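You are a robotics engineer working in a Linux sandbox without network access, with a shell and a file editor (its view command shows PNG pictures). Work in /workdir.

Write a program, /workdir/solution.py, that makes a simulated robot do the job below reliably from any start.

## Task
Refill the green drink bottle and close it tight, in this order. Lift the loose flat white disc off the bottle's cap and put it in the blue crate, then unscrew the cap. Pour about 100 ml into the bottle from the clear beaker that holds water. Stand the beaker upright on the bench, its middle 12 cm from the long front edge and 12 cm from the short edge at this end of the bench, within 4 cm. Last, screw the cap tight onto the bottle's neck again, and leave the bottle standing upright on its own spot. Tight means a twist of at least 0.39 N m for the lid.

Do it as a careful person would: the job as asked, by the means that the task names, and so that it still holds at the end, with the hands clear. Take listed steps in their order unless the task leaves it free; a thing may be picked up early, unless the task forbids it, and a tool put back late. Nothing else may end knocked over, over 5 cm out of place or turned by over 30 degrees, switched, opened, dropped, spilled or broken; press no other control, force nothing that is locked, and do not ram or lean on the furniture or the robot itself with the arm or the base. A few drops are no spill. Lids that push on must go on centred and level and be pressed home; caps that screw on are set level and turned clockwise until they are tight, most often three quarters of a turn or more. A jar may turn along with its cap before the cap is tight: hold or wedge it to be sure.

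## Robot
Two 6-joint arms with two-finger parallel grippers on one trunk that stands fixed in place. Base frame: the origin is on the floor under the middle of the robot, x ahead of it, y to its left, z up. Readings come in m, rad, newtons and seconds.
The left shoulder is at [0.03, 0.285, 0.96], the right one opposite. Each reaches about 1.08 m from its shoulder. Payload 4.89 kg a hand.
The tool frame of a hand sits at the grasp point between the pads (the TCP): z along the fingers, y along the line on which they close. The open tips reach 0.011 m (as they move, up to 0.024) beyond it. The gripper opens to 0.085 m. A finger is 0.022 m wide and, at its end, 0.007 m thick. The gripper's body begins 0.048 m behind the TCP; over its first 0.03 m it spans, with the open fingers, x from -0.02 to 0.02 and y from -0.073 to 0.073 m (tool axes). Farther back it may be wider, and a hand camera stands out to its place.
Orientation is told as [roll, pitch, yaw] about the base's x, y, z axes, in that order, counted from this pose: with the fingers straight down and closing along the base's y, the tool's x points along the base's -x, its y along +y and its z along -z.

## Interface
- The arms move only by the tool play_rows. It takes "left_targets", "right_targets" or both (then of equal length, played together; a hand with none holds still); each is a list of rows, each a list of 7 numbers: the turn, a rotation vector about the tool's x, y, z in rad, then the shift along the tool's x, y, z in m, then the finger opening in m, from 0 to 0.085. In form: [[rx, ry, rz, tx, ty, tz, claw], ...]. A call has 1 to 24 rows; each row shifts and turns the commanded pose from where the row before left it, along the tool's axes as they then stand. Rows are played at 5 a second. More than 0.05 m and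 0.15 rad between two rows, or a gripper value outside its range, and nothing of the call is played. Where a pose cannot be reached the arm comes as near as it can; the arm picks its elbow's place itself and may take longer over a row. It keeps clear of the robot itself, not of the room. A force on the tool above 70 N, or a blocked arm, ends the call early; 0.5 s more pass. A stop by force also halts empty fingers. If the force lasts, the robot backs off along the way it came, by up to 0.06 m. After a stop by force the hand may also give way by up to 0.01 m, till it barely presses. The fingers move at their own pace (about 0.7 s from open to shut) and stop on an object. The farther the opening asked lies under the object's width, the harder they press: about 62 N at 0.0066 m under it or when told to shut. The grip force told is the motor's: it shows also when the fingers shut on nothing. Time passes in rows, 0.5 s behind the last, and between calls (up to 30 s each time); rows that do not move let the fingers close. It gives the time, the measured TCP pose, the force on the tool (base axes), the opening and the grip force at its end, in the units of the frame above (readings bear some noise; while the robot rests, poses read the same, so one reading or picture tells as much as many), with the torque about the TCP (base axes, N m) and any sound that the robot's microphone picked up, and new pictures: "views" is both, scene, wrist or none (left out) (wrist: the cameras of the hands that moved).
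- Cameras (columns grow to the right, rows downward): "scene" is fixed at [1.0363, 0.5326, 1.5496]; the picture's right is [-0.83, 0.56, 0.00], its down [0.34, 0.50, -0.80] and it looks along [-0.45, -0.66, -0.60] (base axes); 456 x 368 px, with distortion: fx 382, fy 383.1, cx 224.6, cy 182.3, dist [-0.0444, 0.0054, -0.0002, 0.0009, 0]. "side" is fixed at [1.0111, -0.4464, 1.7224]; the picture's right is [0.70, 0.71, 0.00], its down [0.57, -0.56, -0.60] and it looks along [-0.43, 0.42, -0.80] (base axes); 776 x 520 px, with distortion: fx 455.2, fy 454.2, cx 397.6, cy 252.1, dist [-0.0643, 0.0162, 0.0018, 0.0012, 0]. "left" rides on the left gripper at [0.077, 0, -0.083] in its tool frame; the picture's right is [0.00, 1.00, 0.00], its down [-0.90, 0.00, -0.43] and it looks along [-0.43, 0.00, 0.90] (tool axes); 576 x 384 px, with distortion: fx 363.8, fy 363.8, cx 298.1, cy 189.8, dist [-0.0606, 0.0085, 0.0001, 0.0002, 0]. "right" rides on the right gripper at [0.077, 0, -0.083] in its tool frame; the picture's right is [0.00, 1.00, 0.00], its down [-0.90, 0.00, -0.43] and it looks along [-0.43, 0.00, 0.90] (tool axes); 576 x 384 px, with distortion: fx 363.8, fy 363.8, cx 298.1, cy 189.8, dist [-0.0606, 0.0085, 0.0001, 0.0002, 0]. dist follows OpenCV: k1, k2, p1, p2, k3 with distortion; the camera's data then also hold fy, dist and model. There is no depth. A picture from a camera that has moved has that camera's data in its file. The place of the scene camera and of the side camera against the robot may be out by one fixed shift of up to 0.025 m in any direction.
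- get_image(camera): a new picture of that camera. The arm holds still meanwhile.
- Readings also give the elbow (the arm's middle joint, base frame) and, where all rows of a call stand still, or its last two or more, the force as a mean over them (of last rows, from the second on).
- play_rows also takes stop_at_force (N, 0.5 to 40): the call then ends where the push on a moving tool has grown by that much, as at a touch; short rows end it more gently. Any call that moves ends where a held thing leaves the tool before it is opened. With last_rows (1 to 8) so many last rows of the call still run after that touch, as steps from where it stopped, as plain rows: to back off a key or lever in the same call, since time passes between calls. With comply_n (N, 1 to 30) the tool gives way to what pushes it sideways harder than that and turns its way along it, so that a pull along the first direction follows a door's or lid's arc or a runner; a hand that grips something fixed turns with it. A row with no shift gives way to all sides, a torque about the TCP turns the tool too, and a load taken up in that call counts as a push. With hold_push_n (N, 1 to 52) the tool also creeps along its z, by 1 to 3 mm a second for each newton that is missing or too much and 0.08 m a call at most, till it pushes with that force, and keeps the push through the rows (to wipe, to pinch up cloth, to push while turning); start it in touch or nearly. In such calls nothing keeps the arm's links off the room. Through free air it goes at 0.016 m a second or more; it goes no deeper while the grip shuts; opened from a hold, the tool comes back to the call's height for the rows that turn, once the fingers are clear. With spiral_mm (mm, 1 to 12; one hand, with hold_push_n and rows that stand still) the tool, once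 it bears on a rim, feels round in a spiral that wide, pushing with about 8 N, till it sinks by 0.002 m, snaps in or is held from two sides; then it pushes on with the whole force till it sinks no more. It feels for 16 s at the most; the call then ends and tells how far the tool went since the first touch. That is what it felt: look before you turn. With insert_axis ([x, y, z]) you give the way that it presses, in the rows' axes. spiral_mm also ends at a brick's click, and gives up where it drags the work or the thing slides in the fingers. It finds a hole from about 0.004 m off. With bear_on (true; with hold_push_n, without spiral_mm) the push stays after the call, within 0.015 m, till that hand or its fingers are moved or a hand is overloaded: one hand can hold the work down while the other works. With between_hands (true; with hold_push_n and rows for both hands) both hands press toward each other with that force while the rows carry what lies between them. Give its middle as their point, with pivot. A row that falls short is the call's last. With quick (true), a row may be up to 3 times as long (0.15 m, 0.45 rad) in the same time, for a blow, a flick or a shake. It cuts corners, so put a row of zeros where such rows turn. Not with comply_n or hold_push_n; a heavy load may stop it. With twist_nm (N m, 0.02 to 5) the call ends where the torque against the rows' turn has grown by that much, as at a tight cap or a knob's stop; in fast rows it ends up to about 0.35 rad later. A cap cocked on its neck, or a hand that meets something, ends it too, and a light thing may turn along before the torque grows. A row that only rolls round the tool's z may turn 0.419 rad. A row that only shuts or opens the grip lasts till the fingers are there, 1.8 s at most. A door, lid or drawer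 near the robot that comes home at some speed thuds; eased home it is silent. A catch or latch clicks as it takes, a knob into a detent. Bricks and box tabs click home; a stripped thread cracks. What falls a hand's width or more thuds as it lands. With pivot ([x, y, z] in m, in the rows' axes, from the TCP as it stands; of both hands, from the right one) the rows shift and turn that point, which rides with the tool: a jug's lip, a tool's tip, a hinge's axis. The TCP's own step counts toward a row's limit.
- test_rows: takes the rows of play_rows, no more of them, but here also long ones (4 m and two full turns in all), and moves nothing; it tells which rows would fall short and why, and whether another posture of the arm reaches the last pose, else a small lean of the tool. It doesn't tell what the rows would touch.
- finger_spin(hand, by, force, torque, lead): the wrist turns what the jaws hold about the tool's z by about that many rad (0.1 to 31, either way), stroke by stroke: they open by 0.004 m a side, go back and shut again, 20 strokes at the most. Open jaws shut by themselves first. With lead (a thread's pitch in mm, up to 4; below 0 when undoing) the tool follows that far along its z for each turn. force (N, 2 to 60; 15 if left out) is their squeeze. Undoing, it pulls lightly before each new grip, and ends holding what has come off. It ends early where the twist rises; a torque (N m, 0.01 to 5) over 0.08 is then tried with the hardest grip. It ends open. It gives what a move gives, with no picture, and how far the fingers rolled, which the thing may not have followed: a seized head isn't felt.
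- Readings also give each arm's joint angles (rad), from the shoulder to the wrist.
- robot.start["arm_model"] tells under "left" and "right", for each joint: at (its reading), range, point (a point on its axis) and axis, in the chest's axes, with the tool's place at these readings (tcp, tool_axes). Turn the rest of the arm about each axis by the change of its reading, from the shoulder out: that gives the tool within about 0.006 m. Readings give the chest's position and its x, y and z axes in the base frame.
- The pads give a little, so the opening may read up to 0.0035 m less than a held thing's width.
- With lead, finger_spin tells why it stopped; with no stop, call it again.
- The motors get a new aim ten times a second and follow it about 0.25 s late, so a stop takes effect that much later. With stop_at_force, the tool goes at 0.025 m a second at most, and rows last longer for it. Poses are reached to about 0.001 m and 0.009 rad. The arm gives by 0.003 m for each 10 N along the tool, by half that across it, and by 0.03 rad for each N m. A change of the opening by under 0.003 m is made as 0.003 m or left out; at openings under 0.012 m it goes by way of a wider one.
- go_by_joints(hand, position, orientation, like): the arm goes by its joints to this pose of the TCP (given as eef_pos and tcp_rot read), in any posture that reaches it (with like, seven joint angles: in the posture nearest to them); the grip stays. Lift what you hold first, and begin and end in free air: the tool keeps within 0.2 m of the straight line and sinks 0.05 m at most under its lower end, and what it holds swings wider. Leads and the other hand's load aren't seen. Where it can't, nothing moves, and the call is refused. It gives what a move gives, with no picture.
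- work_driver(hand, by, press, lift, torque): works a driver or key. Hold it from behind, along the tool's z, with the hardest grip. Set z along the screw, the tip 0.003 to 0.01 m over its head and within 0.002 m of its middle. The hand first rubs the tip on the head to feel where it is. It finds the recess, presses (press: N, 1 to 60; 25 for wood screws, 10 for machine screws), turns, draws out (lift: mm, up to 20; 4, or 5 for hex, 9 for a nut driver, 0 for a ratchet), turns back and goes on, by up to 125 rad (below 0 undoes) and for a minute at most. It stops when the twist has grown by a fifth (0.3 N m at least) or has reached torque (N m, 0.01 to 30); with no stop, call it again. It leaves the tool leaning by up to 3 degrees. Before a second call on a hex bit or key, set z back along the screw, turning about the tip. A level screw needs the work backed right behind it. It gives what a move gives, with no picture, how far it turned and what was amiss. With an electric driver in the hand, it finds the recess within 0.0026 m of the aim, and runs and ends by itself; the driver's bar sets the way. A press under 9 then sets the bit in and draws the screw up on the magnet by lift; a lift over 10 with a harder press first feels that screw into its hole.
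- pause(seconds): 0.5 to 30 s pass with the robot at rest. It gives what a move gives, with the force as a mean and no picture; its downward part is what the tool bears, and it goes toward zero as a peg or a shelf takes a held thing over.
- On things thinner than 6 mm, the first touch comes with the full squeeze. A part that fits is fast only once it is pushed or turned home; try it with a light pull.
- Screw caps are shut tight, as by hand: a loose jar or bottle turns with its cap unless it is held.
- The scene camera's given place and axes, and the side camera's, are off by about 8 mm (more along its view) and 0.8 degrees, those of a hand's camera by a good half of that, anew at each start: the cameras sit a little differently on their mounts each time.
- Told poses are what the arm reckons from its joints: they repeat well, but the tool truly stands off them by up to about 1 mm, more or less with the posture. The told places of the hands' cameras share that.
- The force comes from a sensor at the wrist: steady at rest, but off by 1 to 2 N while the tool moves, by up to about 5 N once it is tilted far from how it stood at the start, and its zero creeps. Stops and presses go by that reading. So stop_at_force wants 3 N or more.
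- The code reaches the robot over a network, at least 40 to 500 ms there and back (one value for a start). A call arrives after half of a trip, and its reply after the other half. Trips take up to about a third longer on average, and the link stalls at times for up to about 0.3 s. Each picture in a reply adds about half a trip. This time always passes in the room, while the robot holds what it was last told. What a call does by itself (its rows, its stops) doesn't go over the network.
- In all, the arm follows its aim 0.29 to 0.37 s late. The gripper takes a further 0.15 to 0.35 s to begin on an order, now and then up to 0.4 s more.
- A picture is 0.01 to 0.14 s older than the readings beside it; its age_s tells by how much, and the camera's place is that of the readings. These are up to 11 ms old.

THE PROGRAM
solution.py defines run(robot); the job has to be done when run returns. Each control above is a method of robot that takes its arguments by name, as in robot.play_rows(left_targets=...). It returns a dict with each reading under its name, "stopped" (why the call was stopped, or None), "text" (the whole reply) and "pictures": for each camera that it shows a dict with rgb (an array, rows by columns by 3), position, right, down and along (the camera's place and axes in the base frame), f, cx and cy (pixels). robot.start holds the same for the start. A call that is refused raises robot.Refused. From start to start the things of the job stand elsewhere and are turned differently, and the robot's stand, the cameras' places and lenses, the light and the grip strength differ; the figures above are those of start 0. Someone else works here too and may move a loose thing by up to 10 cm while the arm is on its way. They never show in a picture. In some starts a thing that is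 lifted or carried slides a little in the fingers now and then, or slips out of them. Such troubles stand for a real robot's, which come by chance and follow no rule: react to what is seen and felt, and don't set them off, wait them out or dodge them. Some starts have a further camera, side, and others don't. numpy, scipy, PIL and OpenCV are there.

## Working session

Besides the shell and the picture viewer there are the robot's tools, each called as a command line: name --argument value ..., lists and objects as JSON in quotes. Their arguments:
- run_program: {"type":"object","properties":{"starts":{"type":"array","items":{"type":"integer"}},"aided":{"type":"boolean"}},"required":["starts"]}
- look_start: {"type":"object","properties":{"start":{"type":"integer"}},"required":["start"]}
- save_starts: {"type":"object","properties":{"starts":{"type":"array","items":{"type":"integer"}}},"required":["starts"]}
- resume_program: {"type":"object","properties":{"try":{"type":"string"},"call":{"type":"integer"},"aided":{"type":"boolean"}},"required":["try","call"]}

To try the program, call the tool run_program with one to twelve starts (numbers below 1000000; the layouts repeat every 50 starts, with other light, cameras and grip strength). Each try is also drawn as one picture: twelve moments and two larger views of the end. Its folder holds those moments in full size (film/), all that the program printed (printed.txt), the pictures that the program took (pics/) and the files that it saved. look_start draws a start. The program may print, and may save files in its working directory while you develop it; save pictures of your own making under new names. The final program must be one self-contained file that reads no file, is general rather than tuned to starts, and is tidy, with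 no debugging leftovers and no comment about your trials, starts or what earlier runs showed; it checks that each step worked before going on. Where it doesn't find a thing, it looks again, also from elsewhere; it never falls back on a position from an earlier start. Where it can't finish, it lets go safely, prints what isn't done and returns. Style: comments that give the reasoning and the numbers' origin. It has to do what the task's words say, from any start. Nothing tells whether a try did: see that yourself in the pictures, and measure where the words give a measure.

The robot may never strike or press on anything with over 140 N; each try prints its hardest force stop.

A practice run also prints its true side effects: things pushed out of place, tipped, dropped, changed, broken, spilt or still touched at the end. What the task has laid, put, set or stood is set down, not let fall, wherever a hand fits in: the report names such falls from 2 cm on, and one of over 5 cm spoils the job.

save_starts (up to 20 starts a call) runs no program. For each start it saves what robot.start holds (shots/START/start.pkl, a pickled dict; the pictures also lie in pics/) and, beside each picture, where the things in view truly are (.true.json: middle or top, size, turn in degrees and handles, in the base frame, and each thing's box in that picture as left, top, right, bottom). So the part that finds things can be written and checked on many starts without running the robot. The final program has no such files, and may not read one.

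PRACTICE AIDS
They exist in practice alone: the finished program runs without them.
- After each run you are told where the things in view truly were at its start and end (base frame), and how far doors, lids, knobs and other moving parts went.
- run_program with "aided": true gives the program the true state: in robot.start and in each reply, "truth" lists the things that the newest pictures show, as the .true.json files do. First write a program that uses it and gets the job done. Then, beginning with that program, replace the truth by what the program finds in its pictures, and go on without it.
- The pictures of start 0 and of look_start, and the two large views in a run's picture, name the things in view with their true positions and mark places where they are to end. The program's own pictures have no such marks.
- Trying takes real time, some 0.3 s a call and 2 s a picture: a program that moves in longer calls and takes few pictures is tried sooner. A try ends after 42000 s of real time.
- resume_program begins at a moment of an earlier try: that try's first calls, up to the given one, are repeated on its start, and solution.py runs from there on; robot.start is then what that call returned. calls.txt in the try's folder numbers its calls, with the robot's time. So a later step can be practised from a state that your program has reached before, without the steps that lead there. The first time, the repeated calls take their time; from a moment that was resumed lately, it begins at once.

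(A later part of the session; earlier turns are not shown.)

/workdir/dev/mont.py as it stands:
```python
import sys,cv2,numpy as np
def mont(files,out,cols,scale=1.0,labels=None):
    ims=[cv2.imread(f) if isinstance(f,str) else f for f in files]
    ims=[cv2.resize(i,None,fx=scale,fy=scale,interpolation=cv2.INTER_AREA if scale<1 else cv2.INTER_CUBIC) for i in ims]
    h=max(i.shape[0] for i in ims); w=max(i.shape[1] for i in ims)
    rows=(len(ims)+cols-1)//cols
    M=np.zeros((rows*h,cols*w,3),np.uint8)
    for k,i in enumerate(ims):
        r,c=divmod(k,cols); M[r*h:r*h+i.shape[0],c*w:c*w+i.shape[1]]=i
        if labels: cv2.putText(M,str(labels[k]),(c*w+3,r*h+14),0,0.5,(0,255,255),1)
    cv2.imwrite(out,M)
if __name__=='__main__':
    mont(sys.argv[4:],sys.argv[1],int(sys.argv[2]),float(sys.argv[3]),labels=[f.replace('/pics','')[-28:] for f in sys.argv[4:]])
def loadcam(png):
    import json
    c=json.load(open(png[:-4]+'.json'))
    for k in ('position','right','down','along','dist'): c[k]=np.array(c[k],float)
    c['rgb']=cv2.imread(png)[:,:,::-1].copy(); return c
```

```bash
cd /workdir; python3 dev/mont.py /tmp/m.png 2 1.3 shots/11/pics/000_left.png shots/11/pics/000_right.png shots/11/pics/000_scene.png shots/11/pics/000_side.png; ls runs/014_start11 runs/014_start11/pics; cat runs/014_start11/printed.txt | tail -30
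```

```text
runs/014_start11:
calls.txt
film
film.png
pics
printed.txt
solution.py

runs/014_start11/pics:
000_left.json
000_left.png
000_right.json
000_right.png
000_scene.json
000_scene.png
000_side.json
000_side.png
019_right.json
019_right.png
022_right.json
022_right.png
023_right.json
023_right.png
024_right.json
024_right.png
025_right.json
025_right.png
027_right.json
027_right.png
028_right.json
028_right.png
029_right.json
029_right.png
030_right.json
030_right.png
031_right.json
031_right.png
032_right.json
032_right.png
033_right.json
033_right.png
034_right.json
034_right.png
035_right.json
035_right.png
036_right.json
036_right.png
EXP 0 {'obs': 15, 'u': -10, 'th': [46, 50, 55, 58.5, 59.5]} Thu Dec 31 01:27:55 2026
[-0.251, 0.072, 0.0, 1.703, -0.182, -0.747, -0.29] None
[ 0.0002  0.0004 -0.0002]
     drink bottle [0.91, -0.065, 0.892] -35.0 0 [0.78, 1.005]
     beaker [0.776, 0.036, 1.112] -141.0 46 [1.024, 1.201]
M [0.7  0.05 1.12] pre Thu Dec 31 01:29:39 2026 34.9
poured Thu Dec 31 01:30:11 2026 36.6
Thu Dec 31 01:32:01 2026 40.8
```

View /tmp/m.png

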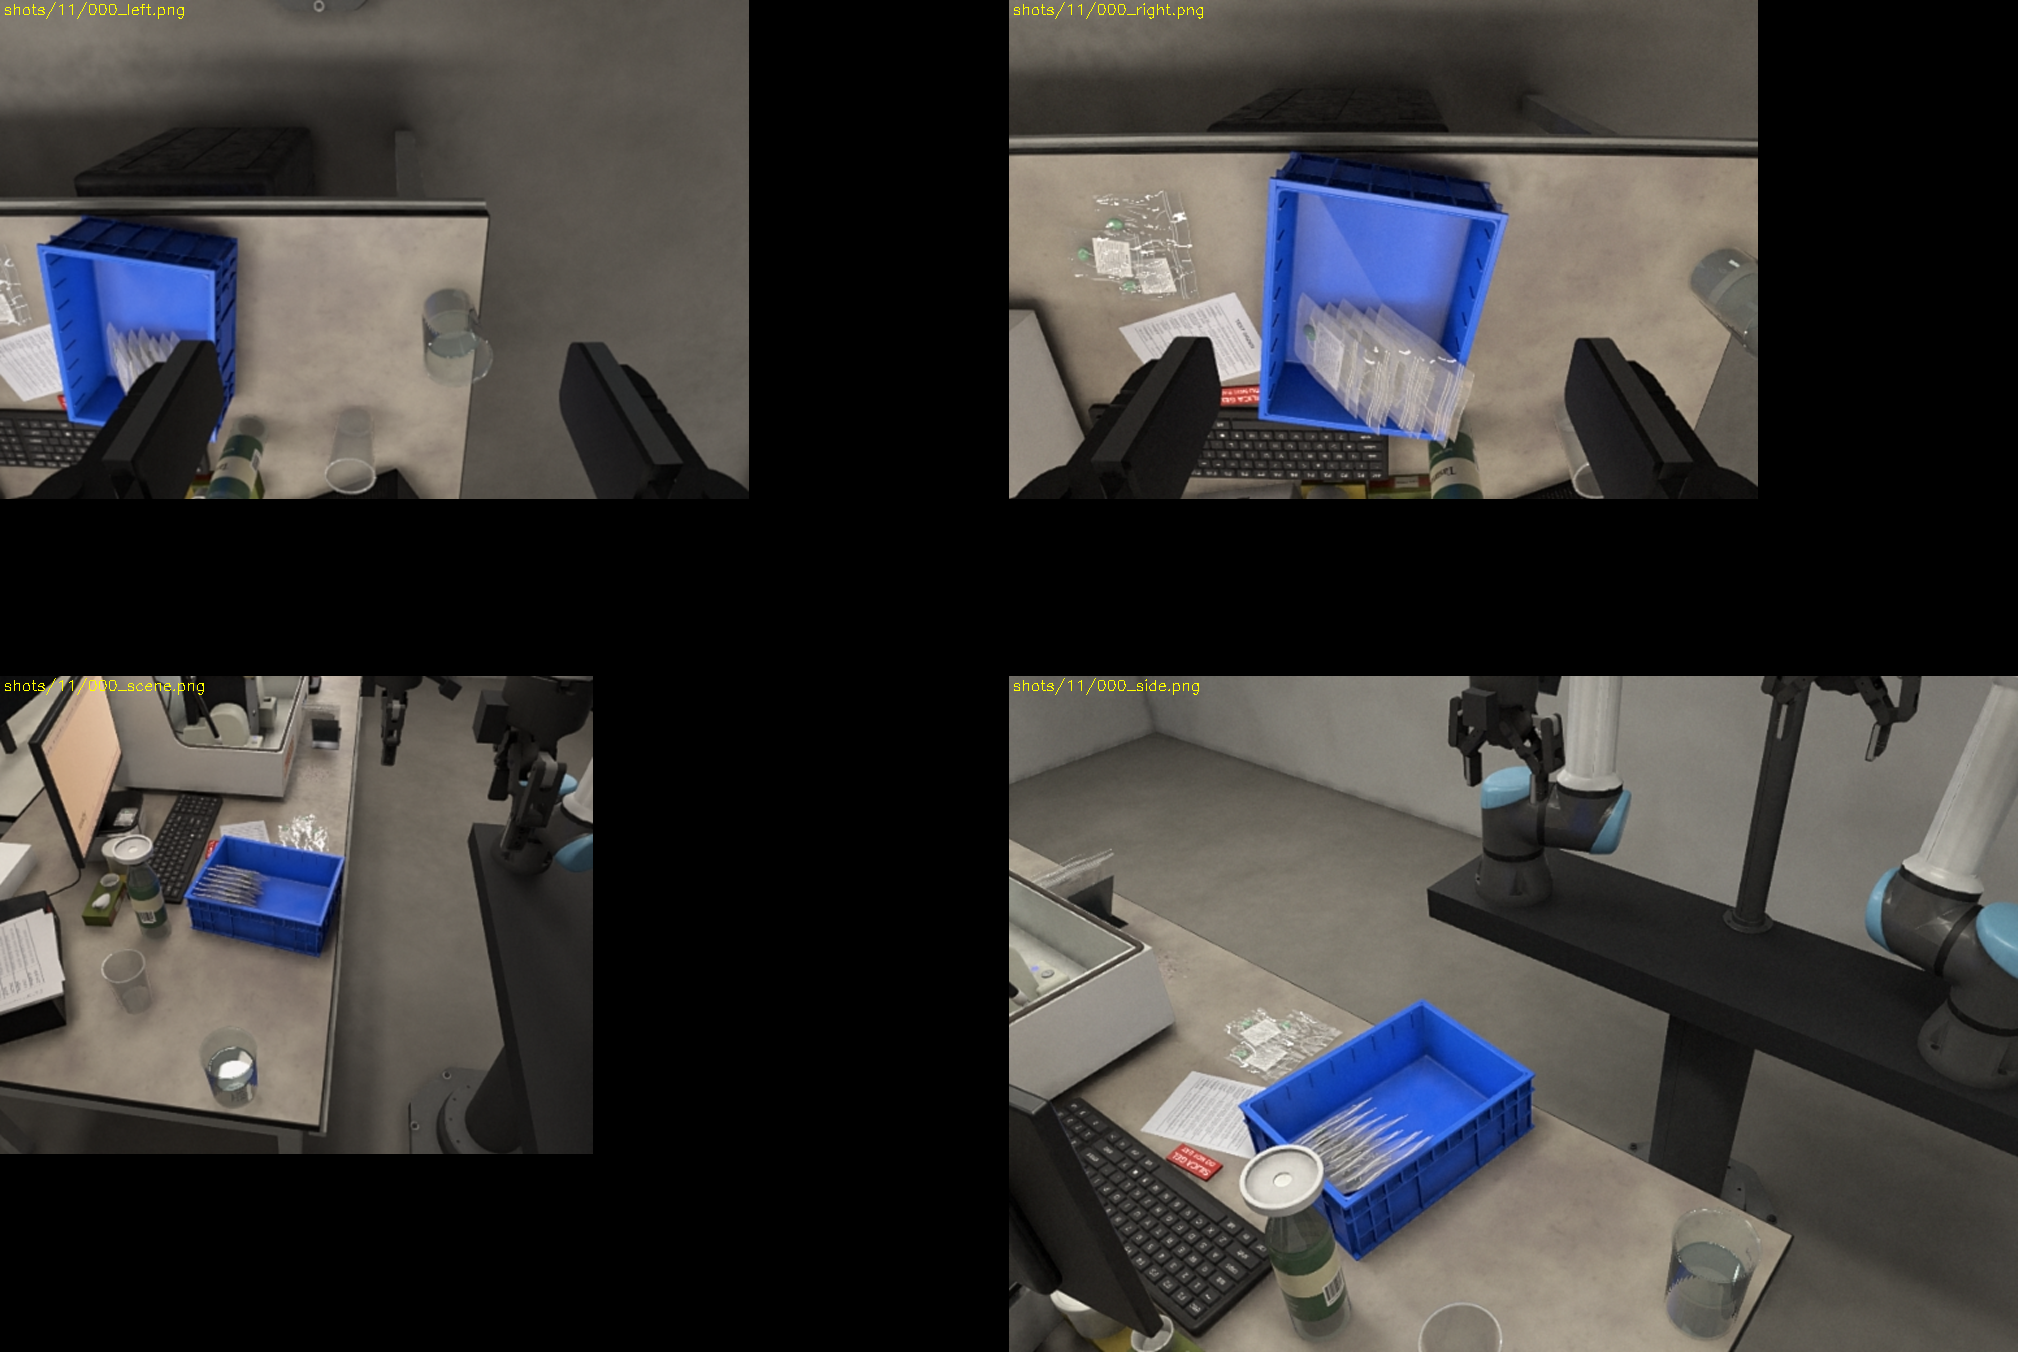

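```bash
cd /workdir; cat /tmp/par.py; head -c 600 solution.py | head -5; grep -n "^EXP" solution.py; cat runs/013_start11/printed.txt; grep -n "^EXP" runs/013_start11/solution.py
```

```text
B=[46,48.5,51.5,53.5,55.5]+list(np.linspace(56.5,65,16))+[62,57,52,48]
F=[46,50,54.5,57.5]+list(np.linspace(59,67,8))+[62,55,48]
EXP=[dict(obs=15,u=-10,th=[46,50,55,58.5,59.5]),dict(obs=40,u=-50,th=[46,50,55,58.5,59.5]),
 dict(beta=0,off=0.004,gap=0.012,th=B,after=1),dict(beta=30,off=-0.009,gap=0.003,th=B),dict(beta=30,off=-0.006,gap=0.012,th=B),dict(beta=20,off=-0.002,gap=0.008,th=F)]
import math, pickle, json
import numpy as np, cv2
from scipy.spatial.transform import Rotation as Rot
R0=np.diag([-1.,1.,-1.])
def rot_of(rpy): return Rot.from_euler('xyz',rpy).as_matrix()@R0
105:EXP=[dict(obs=15,u=-10,th=[46,50,55,58.5,59.5]),dict(obs=40,u=-50,th=[46,50,55,58.5,59.5]),
     drink bottle [0.58, 0.12, 0.956] -37.0 30 [0.841, 1.071]
     beaker [0.675, 0.026, 1.057] -143.0 49 [0.977, 1.137]
5.5 24 None
ml 79.5107033639144
   T {'name': 'drink bottle', 'centre': [0.58, 0.12, 0.956], 'size': [0.064, 0.064, 0.225], 'yaw': -37.0, 'tilt': 30, 'foot_top_z': [0.841, 1.071]}
   T {'name': 'beaker', 'centre': [0.675, 0.025, 1.058], 'size': [0.092, 0.09, 0.122], 'yaw': -143.0, 'tilt': 49, 'foot_top_z': [0.978, 1.138]}
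```

```bash
cd /workdir; cat > /tmp/par.py <<'E'
B=[46,48.5,51.5,53.5,55.5]+list(np.linspace(56.5,65,16))+[62,57,52,48]
F=[46,50,54.5,57.5]+list(np.linspace(59,67,8))+[62,55,48]
EXP=[dict(beta=0,off=0.004,gap=0.012,th=B,after=1),dict(beta=30,off=-0.006,gap=0.012,th=B)]
E
cat dev/base.py dev/xarm.py /tmp/par.py dev/pourx.py > solution.py; rm -rf /tmp/expids; mkdir -m 777 /tmp/expids
```

```text
(no output)
```

run_program --starts '[11,61]' --aided true

```text
start 11: the program ran to its end; ended at 160 s after 57 calls; force stops 0; side effects: spilled 44 ml or g; drink was pushed out of place; drink is still touched; water jug is still touched; something was spilt; picture: runs/015_start11/film.png
truly, at the start (base frame, m): plastic lid middle [0.91, -0.065, 1.014], turned -90.0 degrees; sample crate middle [0.671, -0.171, 0.83], turned -99.0 degrees; drink bottle middle [0.91, -0.065, 0.892], turned -35.0 degrees; beaker middle [0.659, 0.269, 0.841], turned -147.0 degrees; lab bench middle [0.977, -1.565, 0.39], turned -90.0 degrees
truly, at the end (base frame, m): plastic lid middle [0.619, -0.134, 0.789], turned -33.0 degrees; sample crate middle [0.671, -0.171, 0.83], turned -99.0 degrees; drink bottle middle [0.621, 0.081, 0.943], turned -39.0 degrees; beaker middle [0.693, -0.009, 1.069], turned -142.0 degrees; lab bench middle [0.977, -1.565, 0.39], turned -90.0 degrees; lid middle [0.74, 0.128, 0.788], turned 167.0 degrees; sample bag middle [0.755, -0.117, 0.845], turned -9.0 degrees; sample bag middle [0.759, -0.132, 0.848], turned -9.0 degrees; drinking glass middle [0.889, 0.121, 0.838], turned -90.0 degrees; sample bag middle [0.762, -0.155, 0.841], turned -9.0 degrees; sample bag middle [0.747, -0.17, 0.843], turned -9.0 degrees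; sample bag middle [0.749, -0.195, 0.836], turned -9.0 degrees; sample bag middle [0.753, -0.208, 0.841], turned -9.0 degrees; sample bag middle [0.738, -0.234, 0.832], turned -9.0 degrees
EXP 0 {'beta': 0, 'off': 0.004, 'gap': 0.012, 'th': [46, 48.5, 51.5, 53.5, 55.5, np.float64(56.5), np.float64(57.06666666666667), np.float64(57.63333333333333), np.float64(58.2), np.float64(58.766666666666666), np.float64(59.333333333333336), np.float64(59.9), np.float64(60.46666666666667), np.float64(61.03333333333333), np.float64(61.6), np.float64(62.166666666666664), np.float64(62.733333333333334), np.float64(63.3), np.float64(63.86666666666667), np.float64(64.43333333333334), np.float64(65.0), 62, 57, 52, 48], 'after': 1} Thu Dec 31 01:39:16 2026
STOP stopped in row 5 (right hand): the force on the tool changed by as much as was asked; the commanded pose now lies on the row's line, as far along as the tool got
[-0.253, 0.072, 0.0, 1.7, -0.19, -0.747, -0.295] None
   TXT it has come off its thread and is still held | ['fingers rolled: -5.777', 'strokes: 4', 'stopped: it has come off its thread and is still held']
STOP stopped in row 7 (left hand): the force on the tool changed by as much as was asked; the commanded pose now lies on the row's line, as far along as the tool got
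     drink bottle [0.621, 0.081, 0.943] -39.0 0 [0.83, 1.055]
     drink bottle [0.621, 0.081, 0.943] -39.0 0 [0.831, 1.055]
     beaker [0.673, 0.015, 1.068] -141.0 47 [0.992, 1.143]
M [0.62  0.08  1.054] pre Thu Dec 31 01:44:23 2026 144.0
poured Thu Dec 31 01:47:02 2026 149.6
ml 56.065239551478115 Thu Dec 31 01:47:36 2026 151.6
   T {'name': 'drink bottle', 'centre': [0.621, 0.081, 0.943], 'size': [0.064, 0.064, 0.225], 'yaw': -39.0, 'tilt': 0, 'foot_top_z': [0.831, 1.055]}
   T {'name': 'beaker', 'centre': [0.673, 0.016, 1.07], 'size': [0.092, 0.09, 0.122], 'yaw': -141.0, 'tilt': 49, 'foot_top_z': [0.995, 1.145]}
after Thu Dec 31 01:48:34 2026 157.2
after Thu Dec 31 01:48:37 2026 158.8
after Thu Dec 31 01:48:40 2026 160.4

start 61: the program ran to its end; ended at 170 s after 53 calls; force stops 0; side effects: water jug tipped; spilled 39 ml or g; drink was pushed out of place; drink is still touched; water jug is still touched; something was spilt; picture: runs/015_start61/film.png
truly, at the start (base frame, m): plastic lid middle [0.91, -0.064, 1.014], turned -90.0 degrees; sample crate middle [0.671, -0.171, 0.83], turned -99.0 degrees; drink bottle middle [0.91, -0.064, 0.892], turned -35.0 degrees; beaker middle [0.659, 0.269, 0.841], turned -147.0 degrees; lab bench middle [0.977, -1.565, 0.39], turned -90.0 degrees
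truly, at the end (base frame, m): plastic lid middle [0.619, -0.133, 0.789], turned -33.0 degrees; sample crate middle [0.671, -0.171, 0.83], turned -99.0 degrees; drink bottle middle [0.583, 0.124, 0.953], turned -38.0 degrees; beaker middle [0.661, 0.071, 1.075], turned -146.0 degrees; lab bench middle [0.977, -1.565, 0.39], turned -90.0 degrees; lid middle [0.74, 0.131, 0.788], turned 161.0 degrees; sample bag middle [0.755, -0.117, 0.845], turned -9.0 degrees; sample bag middle [0.759, -0.132, 0.848], turned -9.0 degrees; drinking glass middle [0.889, 0.121, 0.838], turned -90.0 degrees; sample bag middle [0.762, -0.155, 0.841], turned -9.0 degrees; sample bag middle [0.747, -0.17, 0.843], turned -9.0 degrees; sample bag middle [0.748, -0.198, 0.834], turned -9.0 degrees; sample bag middle [0.752, -0.212, 0.839], turned -9.0 degrees; sample bag middle [0.737, -0.234, 0.833], turned -9.0 degrees
EXP 1 {'beta': 30, 'off': -0.006, 'gap': 0.012, 'th': [46, 48.5, 51.5, 53.5, 55.5, np.float64(56.5), np.float64(57.06666666666667), np.float64(57.63333333333333), np.float64(58.2), np.float64(58.766666666666666), np.float64(59.333333333333336), np.float64(59.9), np.float64(60.46666666666667), np.float64(61.03333333333333), np.float64(61.6), np.float64(62.166666666666664), np.float64(62.733333333333334), np.float64(63.3), np.float64(63.86666666666667), np.float64(64.43333333333334), np.float64(65.0), 62, 57, 52, 48]} Thu Dec 31 01:39:16 2026
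STOP stopped in row 7 (right hand): the force on the tool changed by as much as was asked; the commanded pose now lies on the row's line, as far along as the tool got
[-0.251, 0.072, 0.0, 1.703, -0.183, -0.747, -0.293] None
   TXT it has come off its thread and is still held | ['fingers rolled: -5.777', 'strokes: 4', 'stopped: it has come off its thread and is still held']
STOP stopped in row 7 (left hand): the force on the tool changed by as much as was asked; the commanded pose now lies on the row's line, as far along as the tool got
     drink bottle [0.622, 0.08, 0.941] -39.0 1 [0.829, 1.054]
     drink bottle [0.583, 0.124, 0.953] -38.0 30 [0.837, 1.068]
     beaker [0.661, 0.071, 1.073] -146.0 46 [0.994, 1.152]
M [0.62  0.08  1.054] pre Thu Dec 31 01:44:24 2026 160.2
poured Thu Dec 31 01:46:32 2026 165.9
ml -116.20795107033646 Thu Dec 31 01:46:48 2026 168.3
   T {'name': 'drink bottle', 'centre': [0.583, 0.124, 0.953], 'size': [0.064, 0.064, 0.225], 'yaw': -38.0, 'tilt': 30, 'foot_top_z': [0.838, 1.069]}
   T {'name': 'beaker', 'centre': [0.661, 0.071, 1.075], 'size': [0.092, 0.09, 0.122], 'yaw': -146.0, 'tilt': 48, 'foot_top_z': [0.996, 1.153]}
```

```bash
cd /workdir; ls runs/015_start11/pics runs/015_start11/film runs/015_start61/pics
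```

```text
runs/015_start11/film:
00_0s.png
01_12s.png
02_24s.png
03_30s.png
04_46s.png
05_88s.png
06_102s.png
07_115s.png
08_130s.png
09_138s.png
10_152s.png
11_160s.png

runs/015_start11/pics:
000_left.json
000_left.png
000_right.json
000_right.png
000_scene.json
000_scene.png
000_side.json
000_side.png
056_right.json
056_right.png
063_right.json
063_right.png
068_right.json
068_right.png
069_scene.json
069_scene.png
070_side.json
070_side.png

runs/015_start61/pics:
000_left.json
000_left.png
000_right.json
000_right.png
000_scene.json
000_scene.png
000_side.json
000_side.png
057_right.json
057_right.png
064_right.json
064_right.png
070_right.json
070_right.png
071_scene.json
071_scene.png
072_side.json
072_side.png
```

View /workdir/runs/015_start11/film.png

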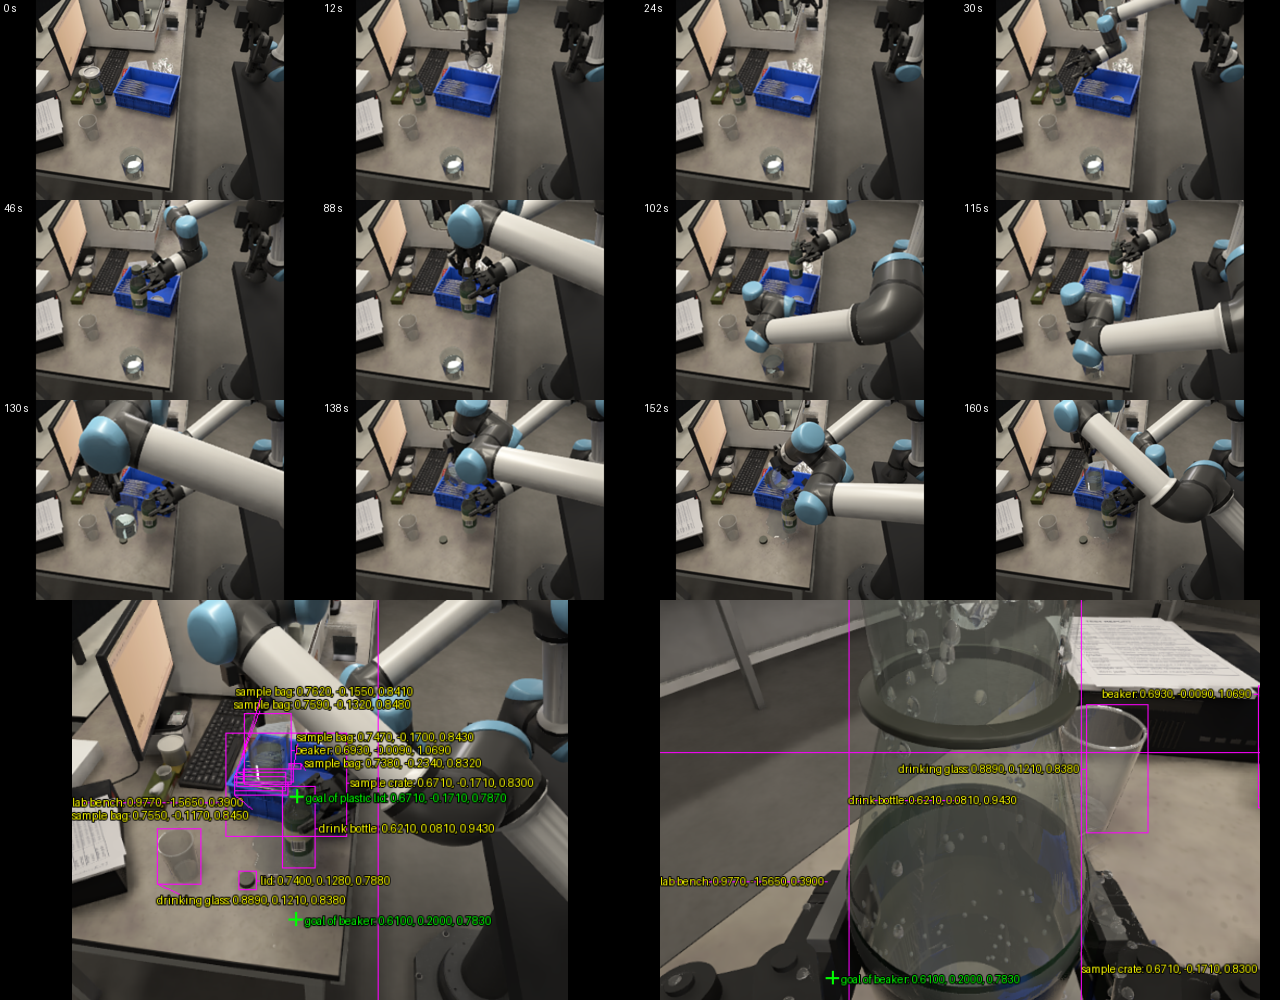

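View /workdir/runs/015_start61/film.png

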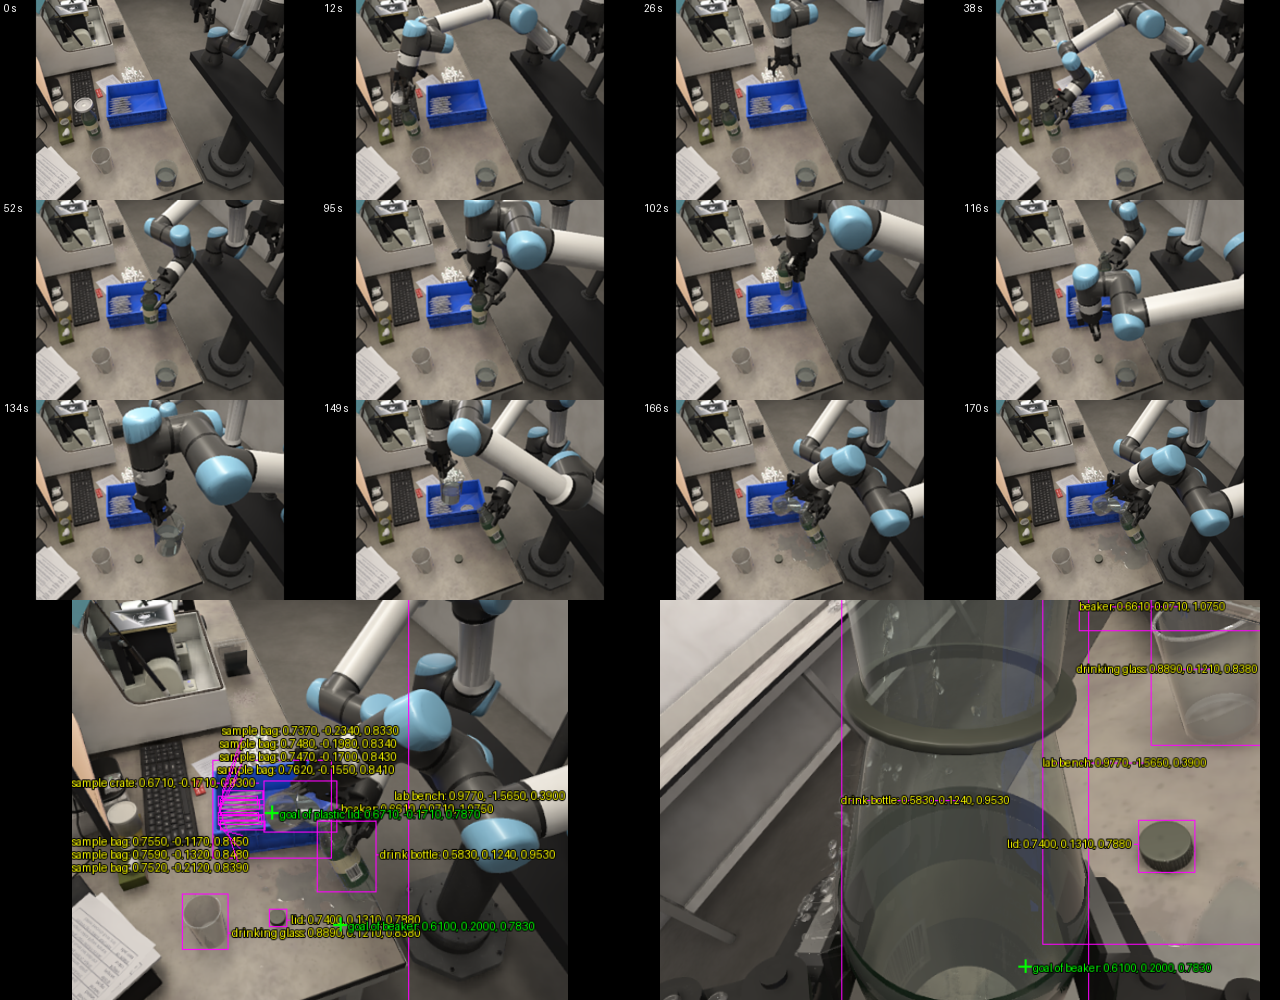

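```bash
cd /workdir; tail -22 runs/015_start61/calls.txt | cut -c1-260; python3 dev/mont.py /tmp/m.png 3 1.1 runs/015_start61/pics/064_right.png runs/015_start61/pics/071_scene.png runs/015_start61/pics/072_side.png runs/015_start11/pics/068_right.png runs/015_start11/pics/069_scene.png runs/015_start11/pics/070_side.png
```

```text
32 118.5 s play_rows
33 120.0 s play_rows
34 122.2 s play_rows
35 124.7 s play_rows
36 127.1 s play_rows
37 129.1 s play_rows
38 133.9 s play_rows
39 138.3 s play_rows
40 141.2 s play_rows
41 141.5 s get_image
42 144.4 s play_rows
43 149.2 s play_rows
44 152.0 s play_rows
45 155.0 s play_rows
46 156.8 s play_rows
47 157.1 s get_image
48 160.2 s pause
49 165.9 s play_rows
50 168.3 s pause
51 168.6 s get_image
52 169.1 s get_image
53 169.7 s get_image
```

View /tmp/m.png

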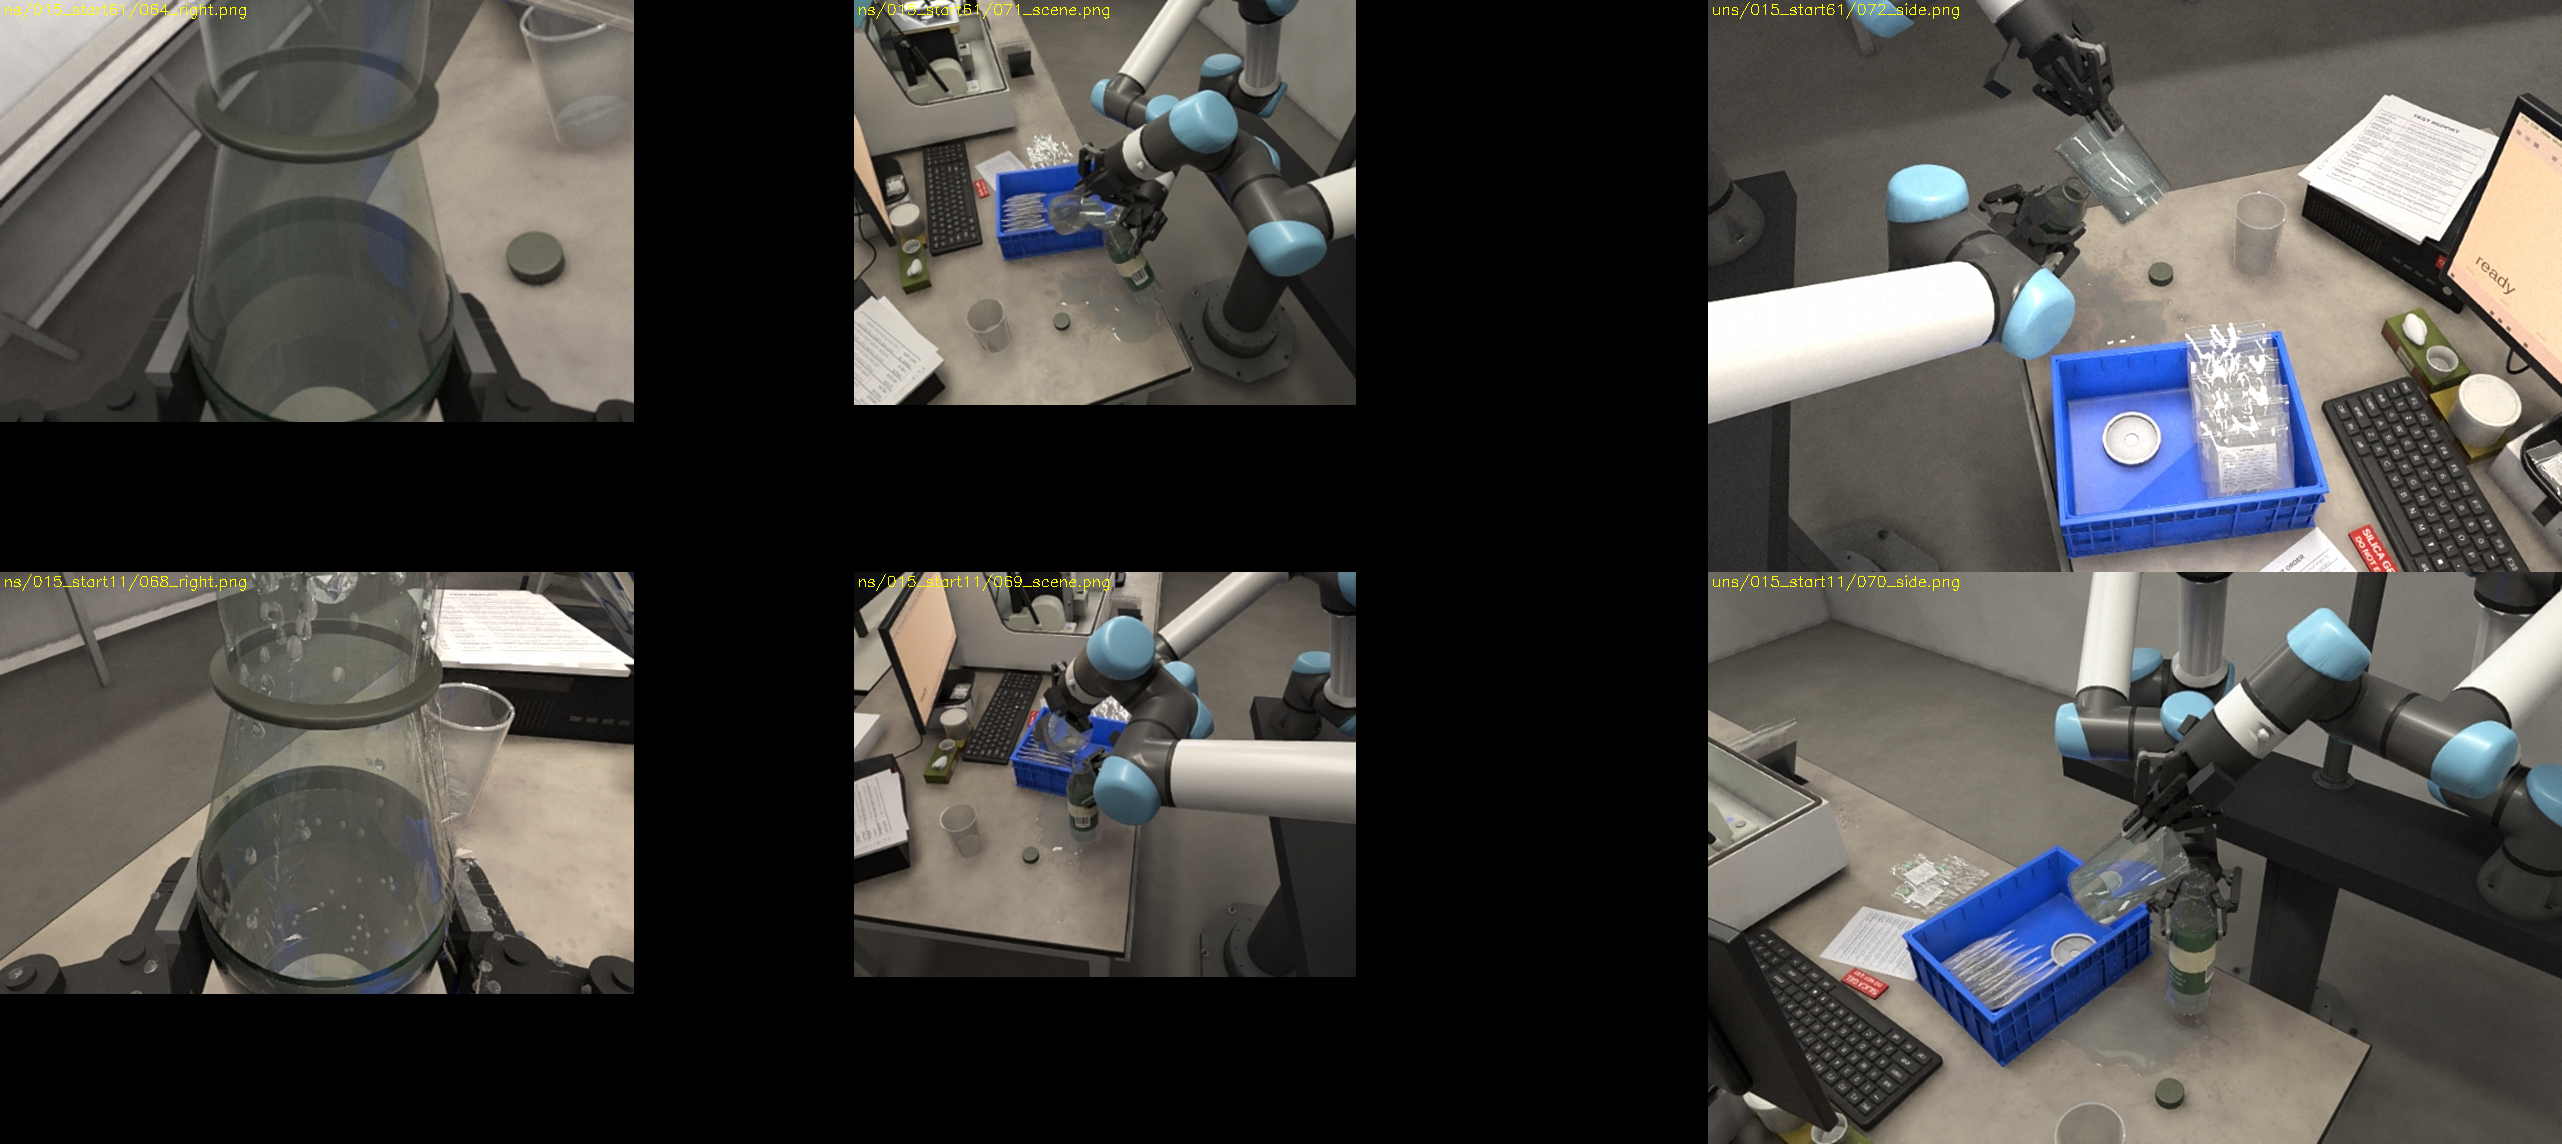

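```bash
cd /workdir; cat dev/lipview.py dev/lipview2.py; for r in 011 012; do echo $r; ls runs/${r}_start11/pics | grep png | tr '\n' ' '; cat runs/${r}_start11/printed.txt | cut -c1-200 | tail -8; done; python3 dev/mont.py /tmp/m.png 4 0.85 runs/014_start11/pics/0{22,23,24,25,27,28,29,30,31,32,33,34}_right.png
```

```text
import sys,glob; sys.path.insert(0,'/workdir/dev')
from base import *; from mont import *
def ortho(cam,c,z0,z1,hw,res):
    d=np.array(c)-cam['position'][:2]; d/=np.linalg.norm(d); n=np.array([d[1],-d[0]])
    u=np.arange(-hw,hw,res); z=np.arange(z1,z0,-res); U,Z=np.meshgrid(u,z)
    P=np.stack([c[0]+U*n[0],c[1]+U*n[1],Z],-1).reshape(-1,3)
    uv=project(cam,P).reshape(*U.shape,2).astype(np.float32)
    im=cv2.remap(cam['rgb'][:,:,::-1].copy(),uv[...,0],uv[...,1],cv2.INTER_CUBIC)
    return (255*(im/255.)**0.7).astype(np.uint8)
if __name__=='__main__':
    fs=sorted(glob.glob(sys.argv[1]+'/pics/*right.png'))[-int(sys.argv[2]):]
    mont([ortho(loadcam(f),(0.621,0.081),0.965,1.05,0.045,0.00025) for f in fs],'/tmp/a.png',5,1,[f[-14:] for f in fs])
import sys,glob; sys.path.insert(0,'/workdir/dev')
from lipview import *
M=eval(sys.argv[3])
fs=sorted(glob.glob(sys.argv[1]+'/pics/*right.png'))[-int(sys.argv[2]):]
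L=[]
for f in fs:
    im=ortho(loadcam(f),M[:2],M[2]-0.06,M[2]+0.02,0.035,0.00026)
    for dz in range(0,60,10): cv2.line(im,(0,int((0.02+dz/1000)/0.00026)),(8,int((0.02+dz/1000)/0.00026)),(0,255,255),1)
    for dx in (-14,0,14): cv2.line(im,(int((0.035+dx/1000)/0.00026),0),(int((0.035+dx/1000)/0.00026),30),(0,255,255),1)
    L.append(im)
mont(L,'/tmp/a.png',7,1)
011
180_left.png 180_scene.png 181_right.png 185_left.png 185_scene.png 186_right.png 203_scene.png 204_side.png 207_right.png 208_left.png 65.0 258.8 [(0.69, 0.7), (0.69, 0.73)] [2.29, 1.25] []
66.5 264.2 [(0.76, 0.96), (0.81, 1.0)] [2.29, 1.26] []
68.0 269.7 [(0.93, 1.68), (1.0, 1.74)] [2.28, 1.3] []
   T {'name': 'plastic lid', 'centre': [0.619, -0.133, 0.789], 'size': [0.074, 0.074, 0.011], 'yaw': -33.0, 'tilt': 0, 'foot_top_z': [0.784, 0.795]}
   T {'name': 'drink bottle', 'centre': [0.621, 0.081, 0.942], 'size': [0.064, 0.064, 0.225], 'yaw': -38.0, 'tilt': 0, 'foot_top_z': [0.829, 1.054]}
   T {'name': 'beaker', 'centre': [0.674, 0.026, 1.093], 'size': [0.092, 0.09, 0.122], 'yaw': -138.0, 'tilt': 68, 'foot_top_z': [1.025, 1.162]}
   T {'name': 'lid', 'centre': [0.738, 0.129, 0.788], 'size': [0.038, 0.038, 0.016], 'yaw': 107.0, 'tilt': 0, 'foot_top_z': [0.78, 0.796]}
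0.9899999999999998 1.54
012
155_right.png 156_right.png 159_right.png 162_right.png 164_right.png 166_right.png 168_right.png 170_right.png 172_right.png 175_right.png 177_right.png 179_right.png 181_right.png 183_right.png 185_right.png 188_right.png  right t 182.3 p [0.6165 0.0776 0.931 ] err [0.1 0.2 0. ] rot [ 0.0011 -0.0016 -0.    ] F [1.7, 1.0, -2.0] M [0.22, -0.17, -0.05] gap 0.0588 19.9
STOP stopped in row 6 (right hand): the force on the tool changed by as much as was asked; the commanded pose now lies on the row's line, as far along as the tool got
 right t 184.2 p [0.616  0.0774 0.9219] err [0. 0. 0.] rot [0. 0. 0.] F [2.4, 1.4, -0.6] M [0.22, -0.17, -0.01] gap 0.0588 20.4
grip right t 186.3 p [0.6161 0.0774 0.9218] err [ 0.1  0.  -0.1] rot [0. 0. 0.] F [2.1, 1.3, -1.3] M [0.19, -0.12, -0.04] gap 0.0852 0.0
 right t 188.4 p [0.5669 0.0424 0.9515] err [ 0.0491 -0.5854 -0.4   ] rot [0. 0. 0.] F [1.8, 1.7, -2.2] M [0.24, -0.23, -0.14] gap 0.0852 0.1
 right t 191.2 p [0.575  0.0351 0.9398] err [-0.0381  0.0619 -0.2   ] rot [-0.0005  0.0019 -0.0019] F [3.0, 1.0, -2.6] M [0.44, -0.39, 0.12] gap 0.0852 0.1
     drink bottle [0.62, 0.081, 0.892] -38.0 0 [0.78, 1.005]
     beaker [0.676, 0.023, 1.016] -143.0 48 [0.936, 1.095]
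```

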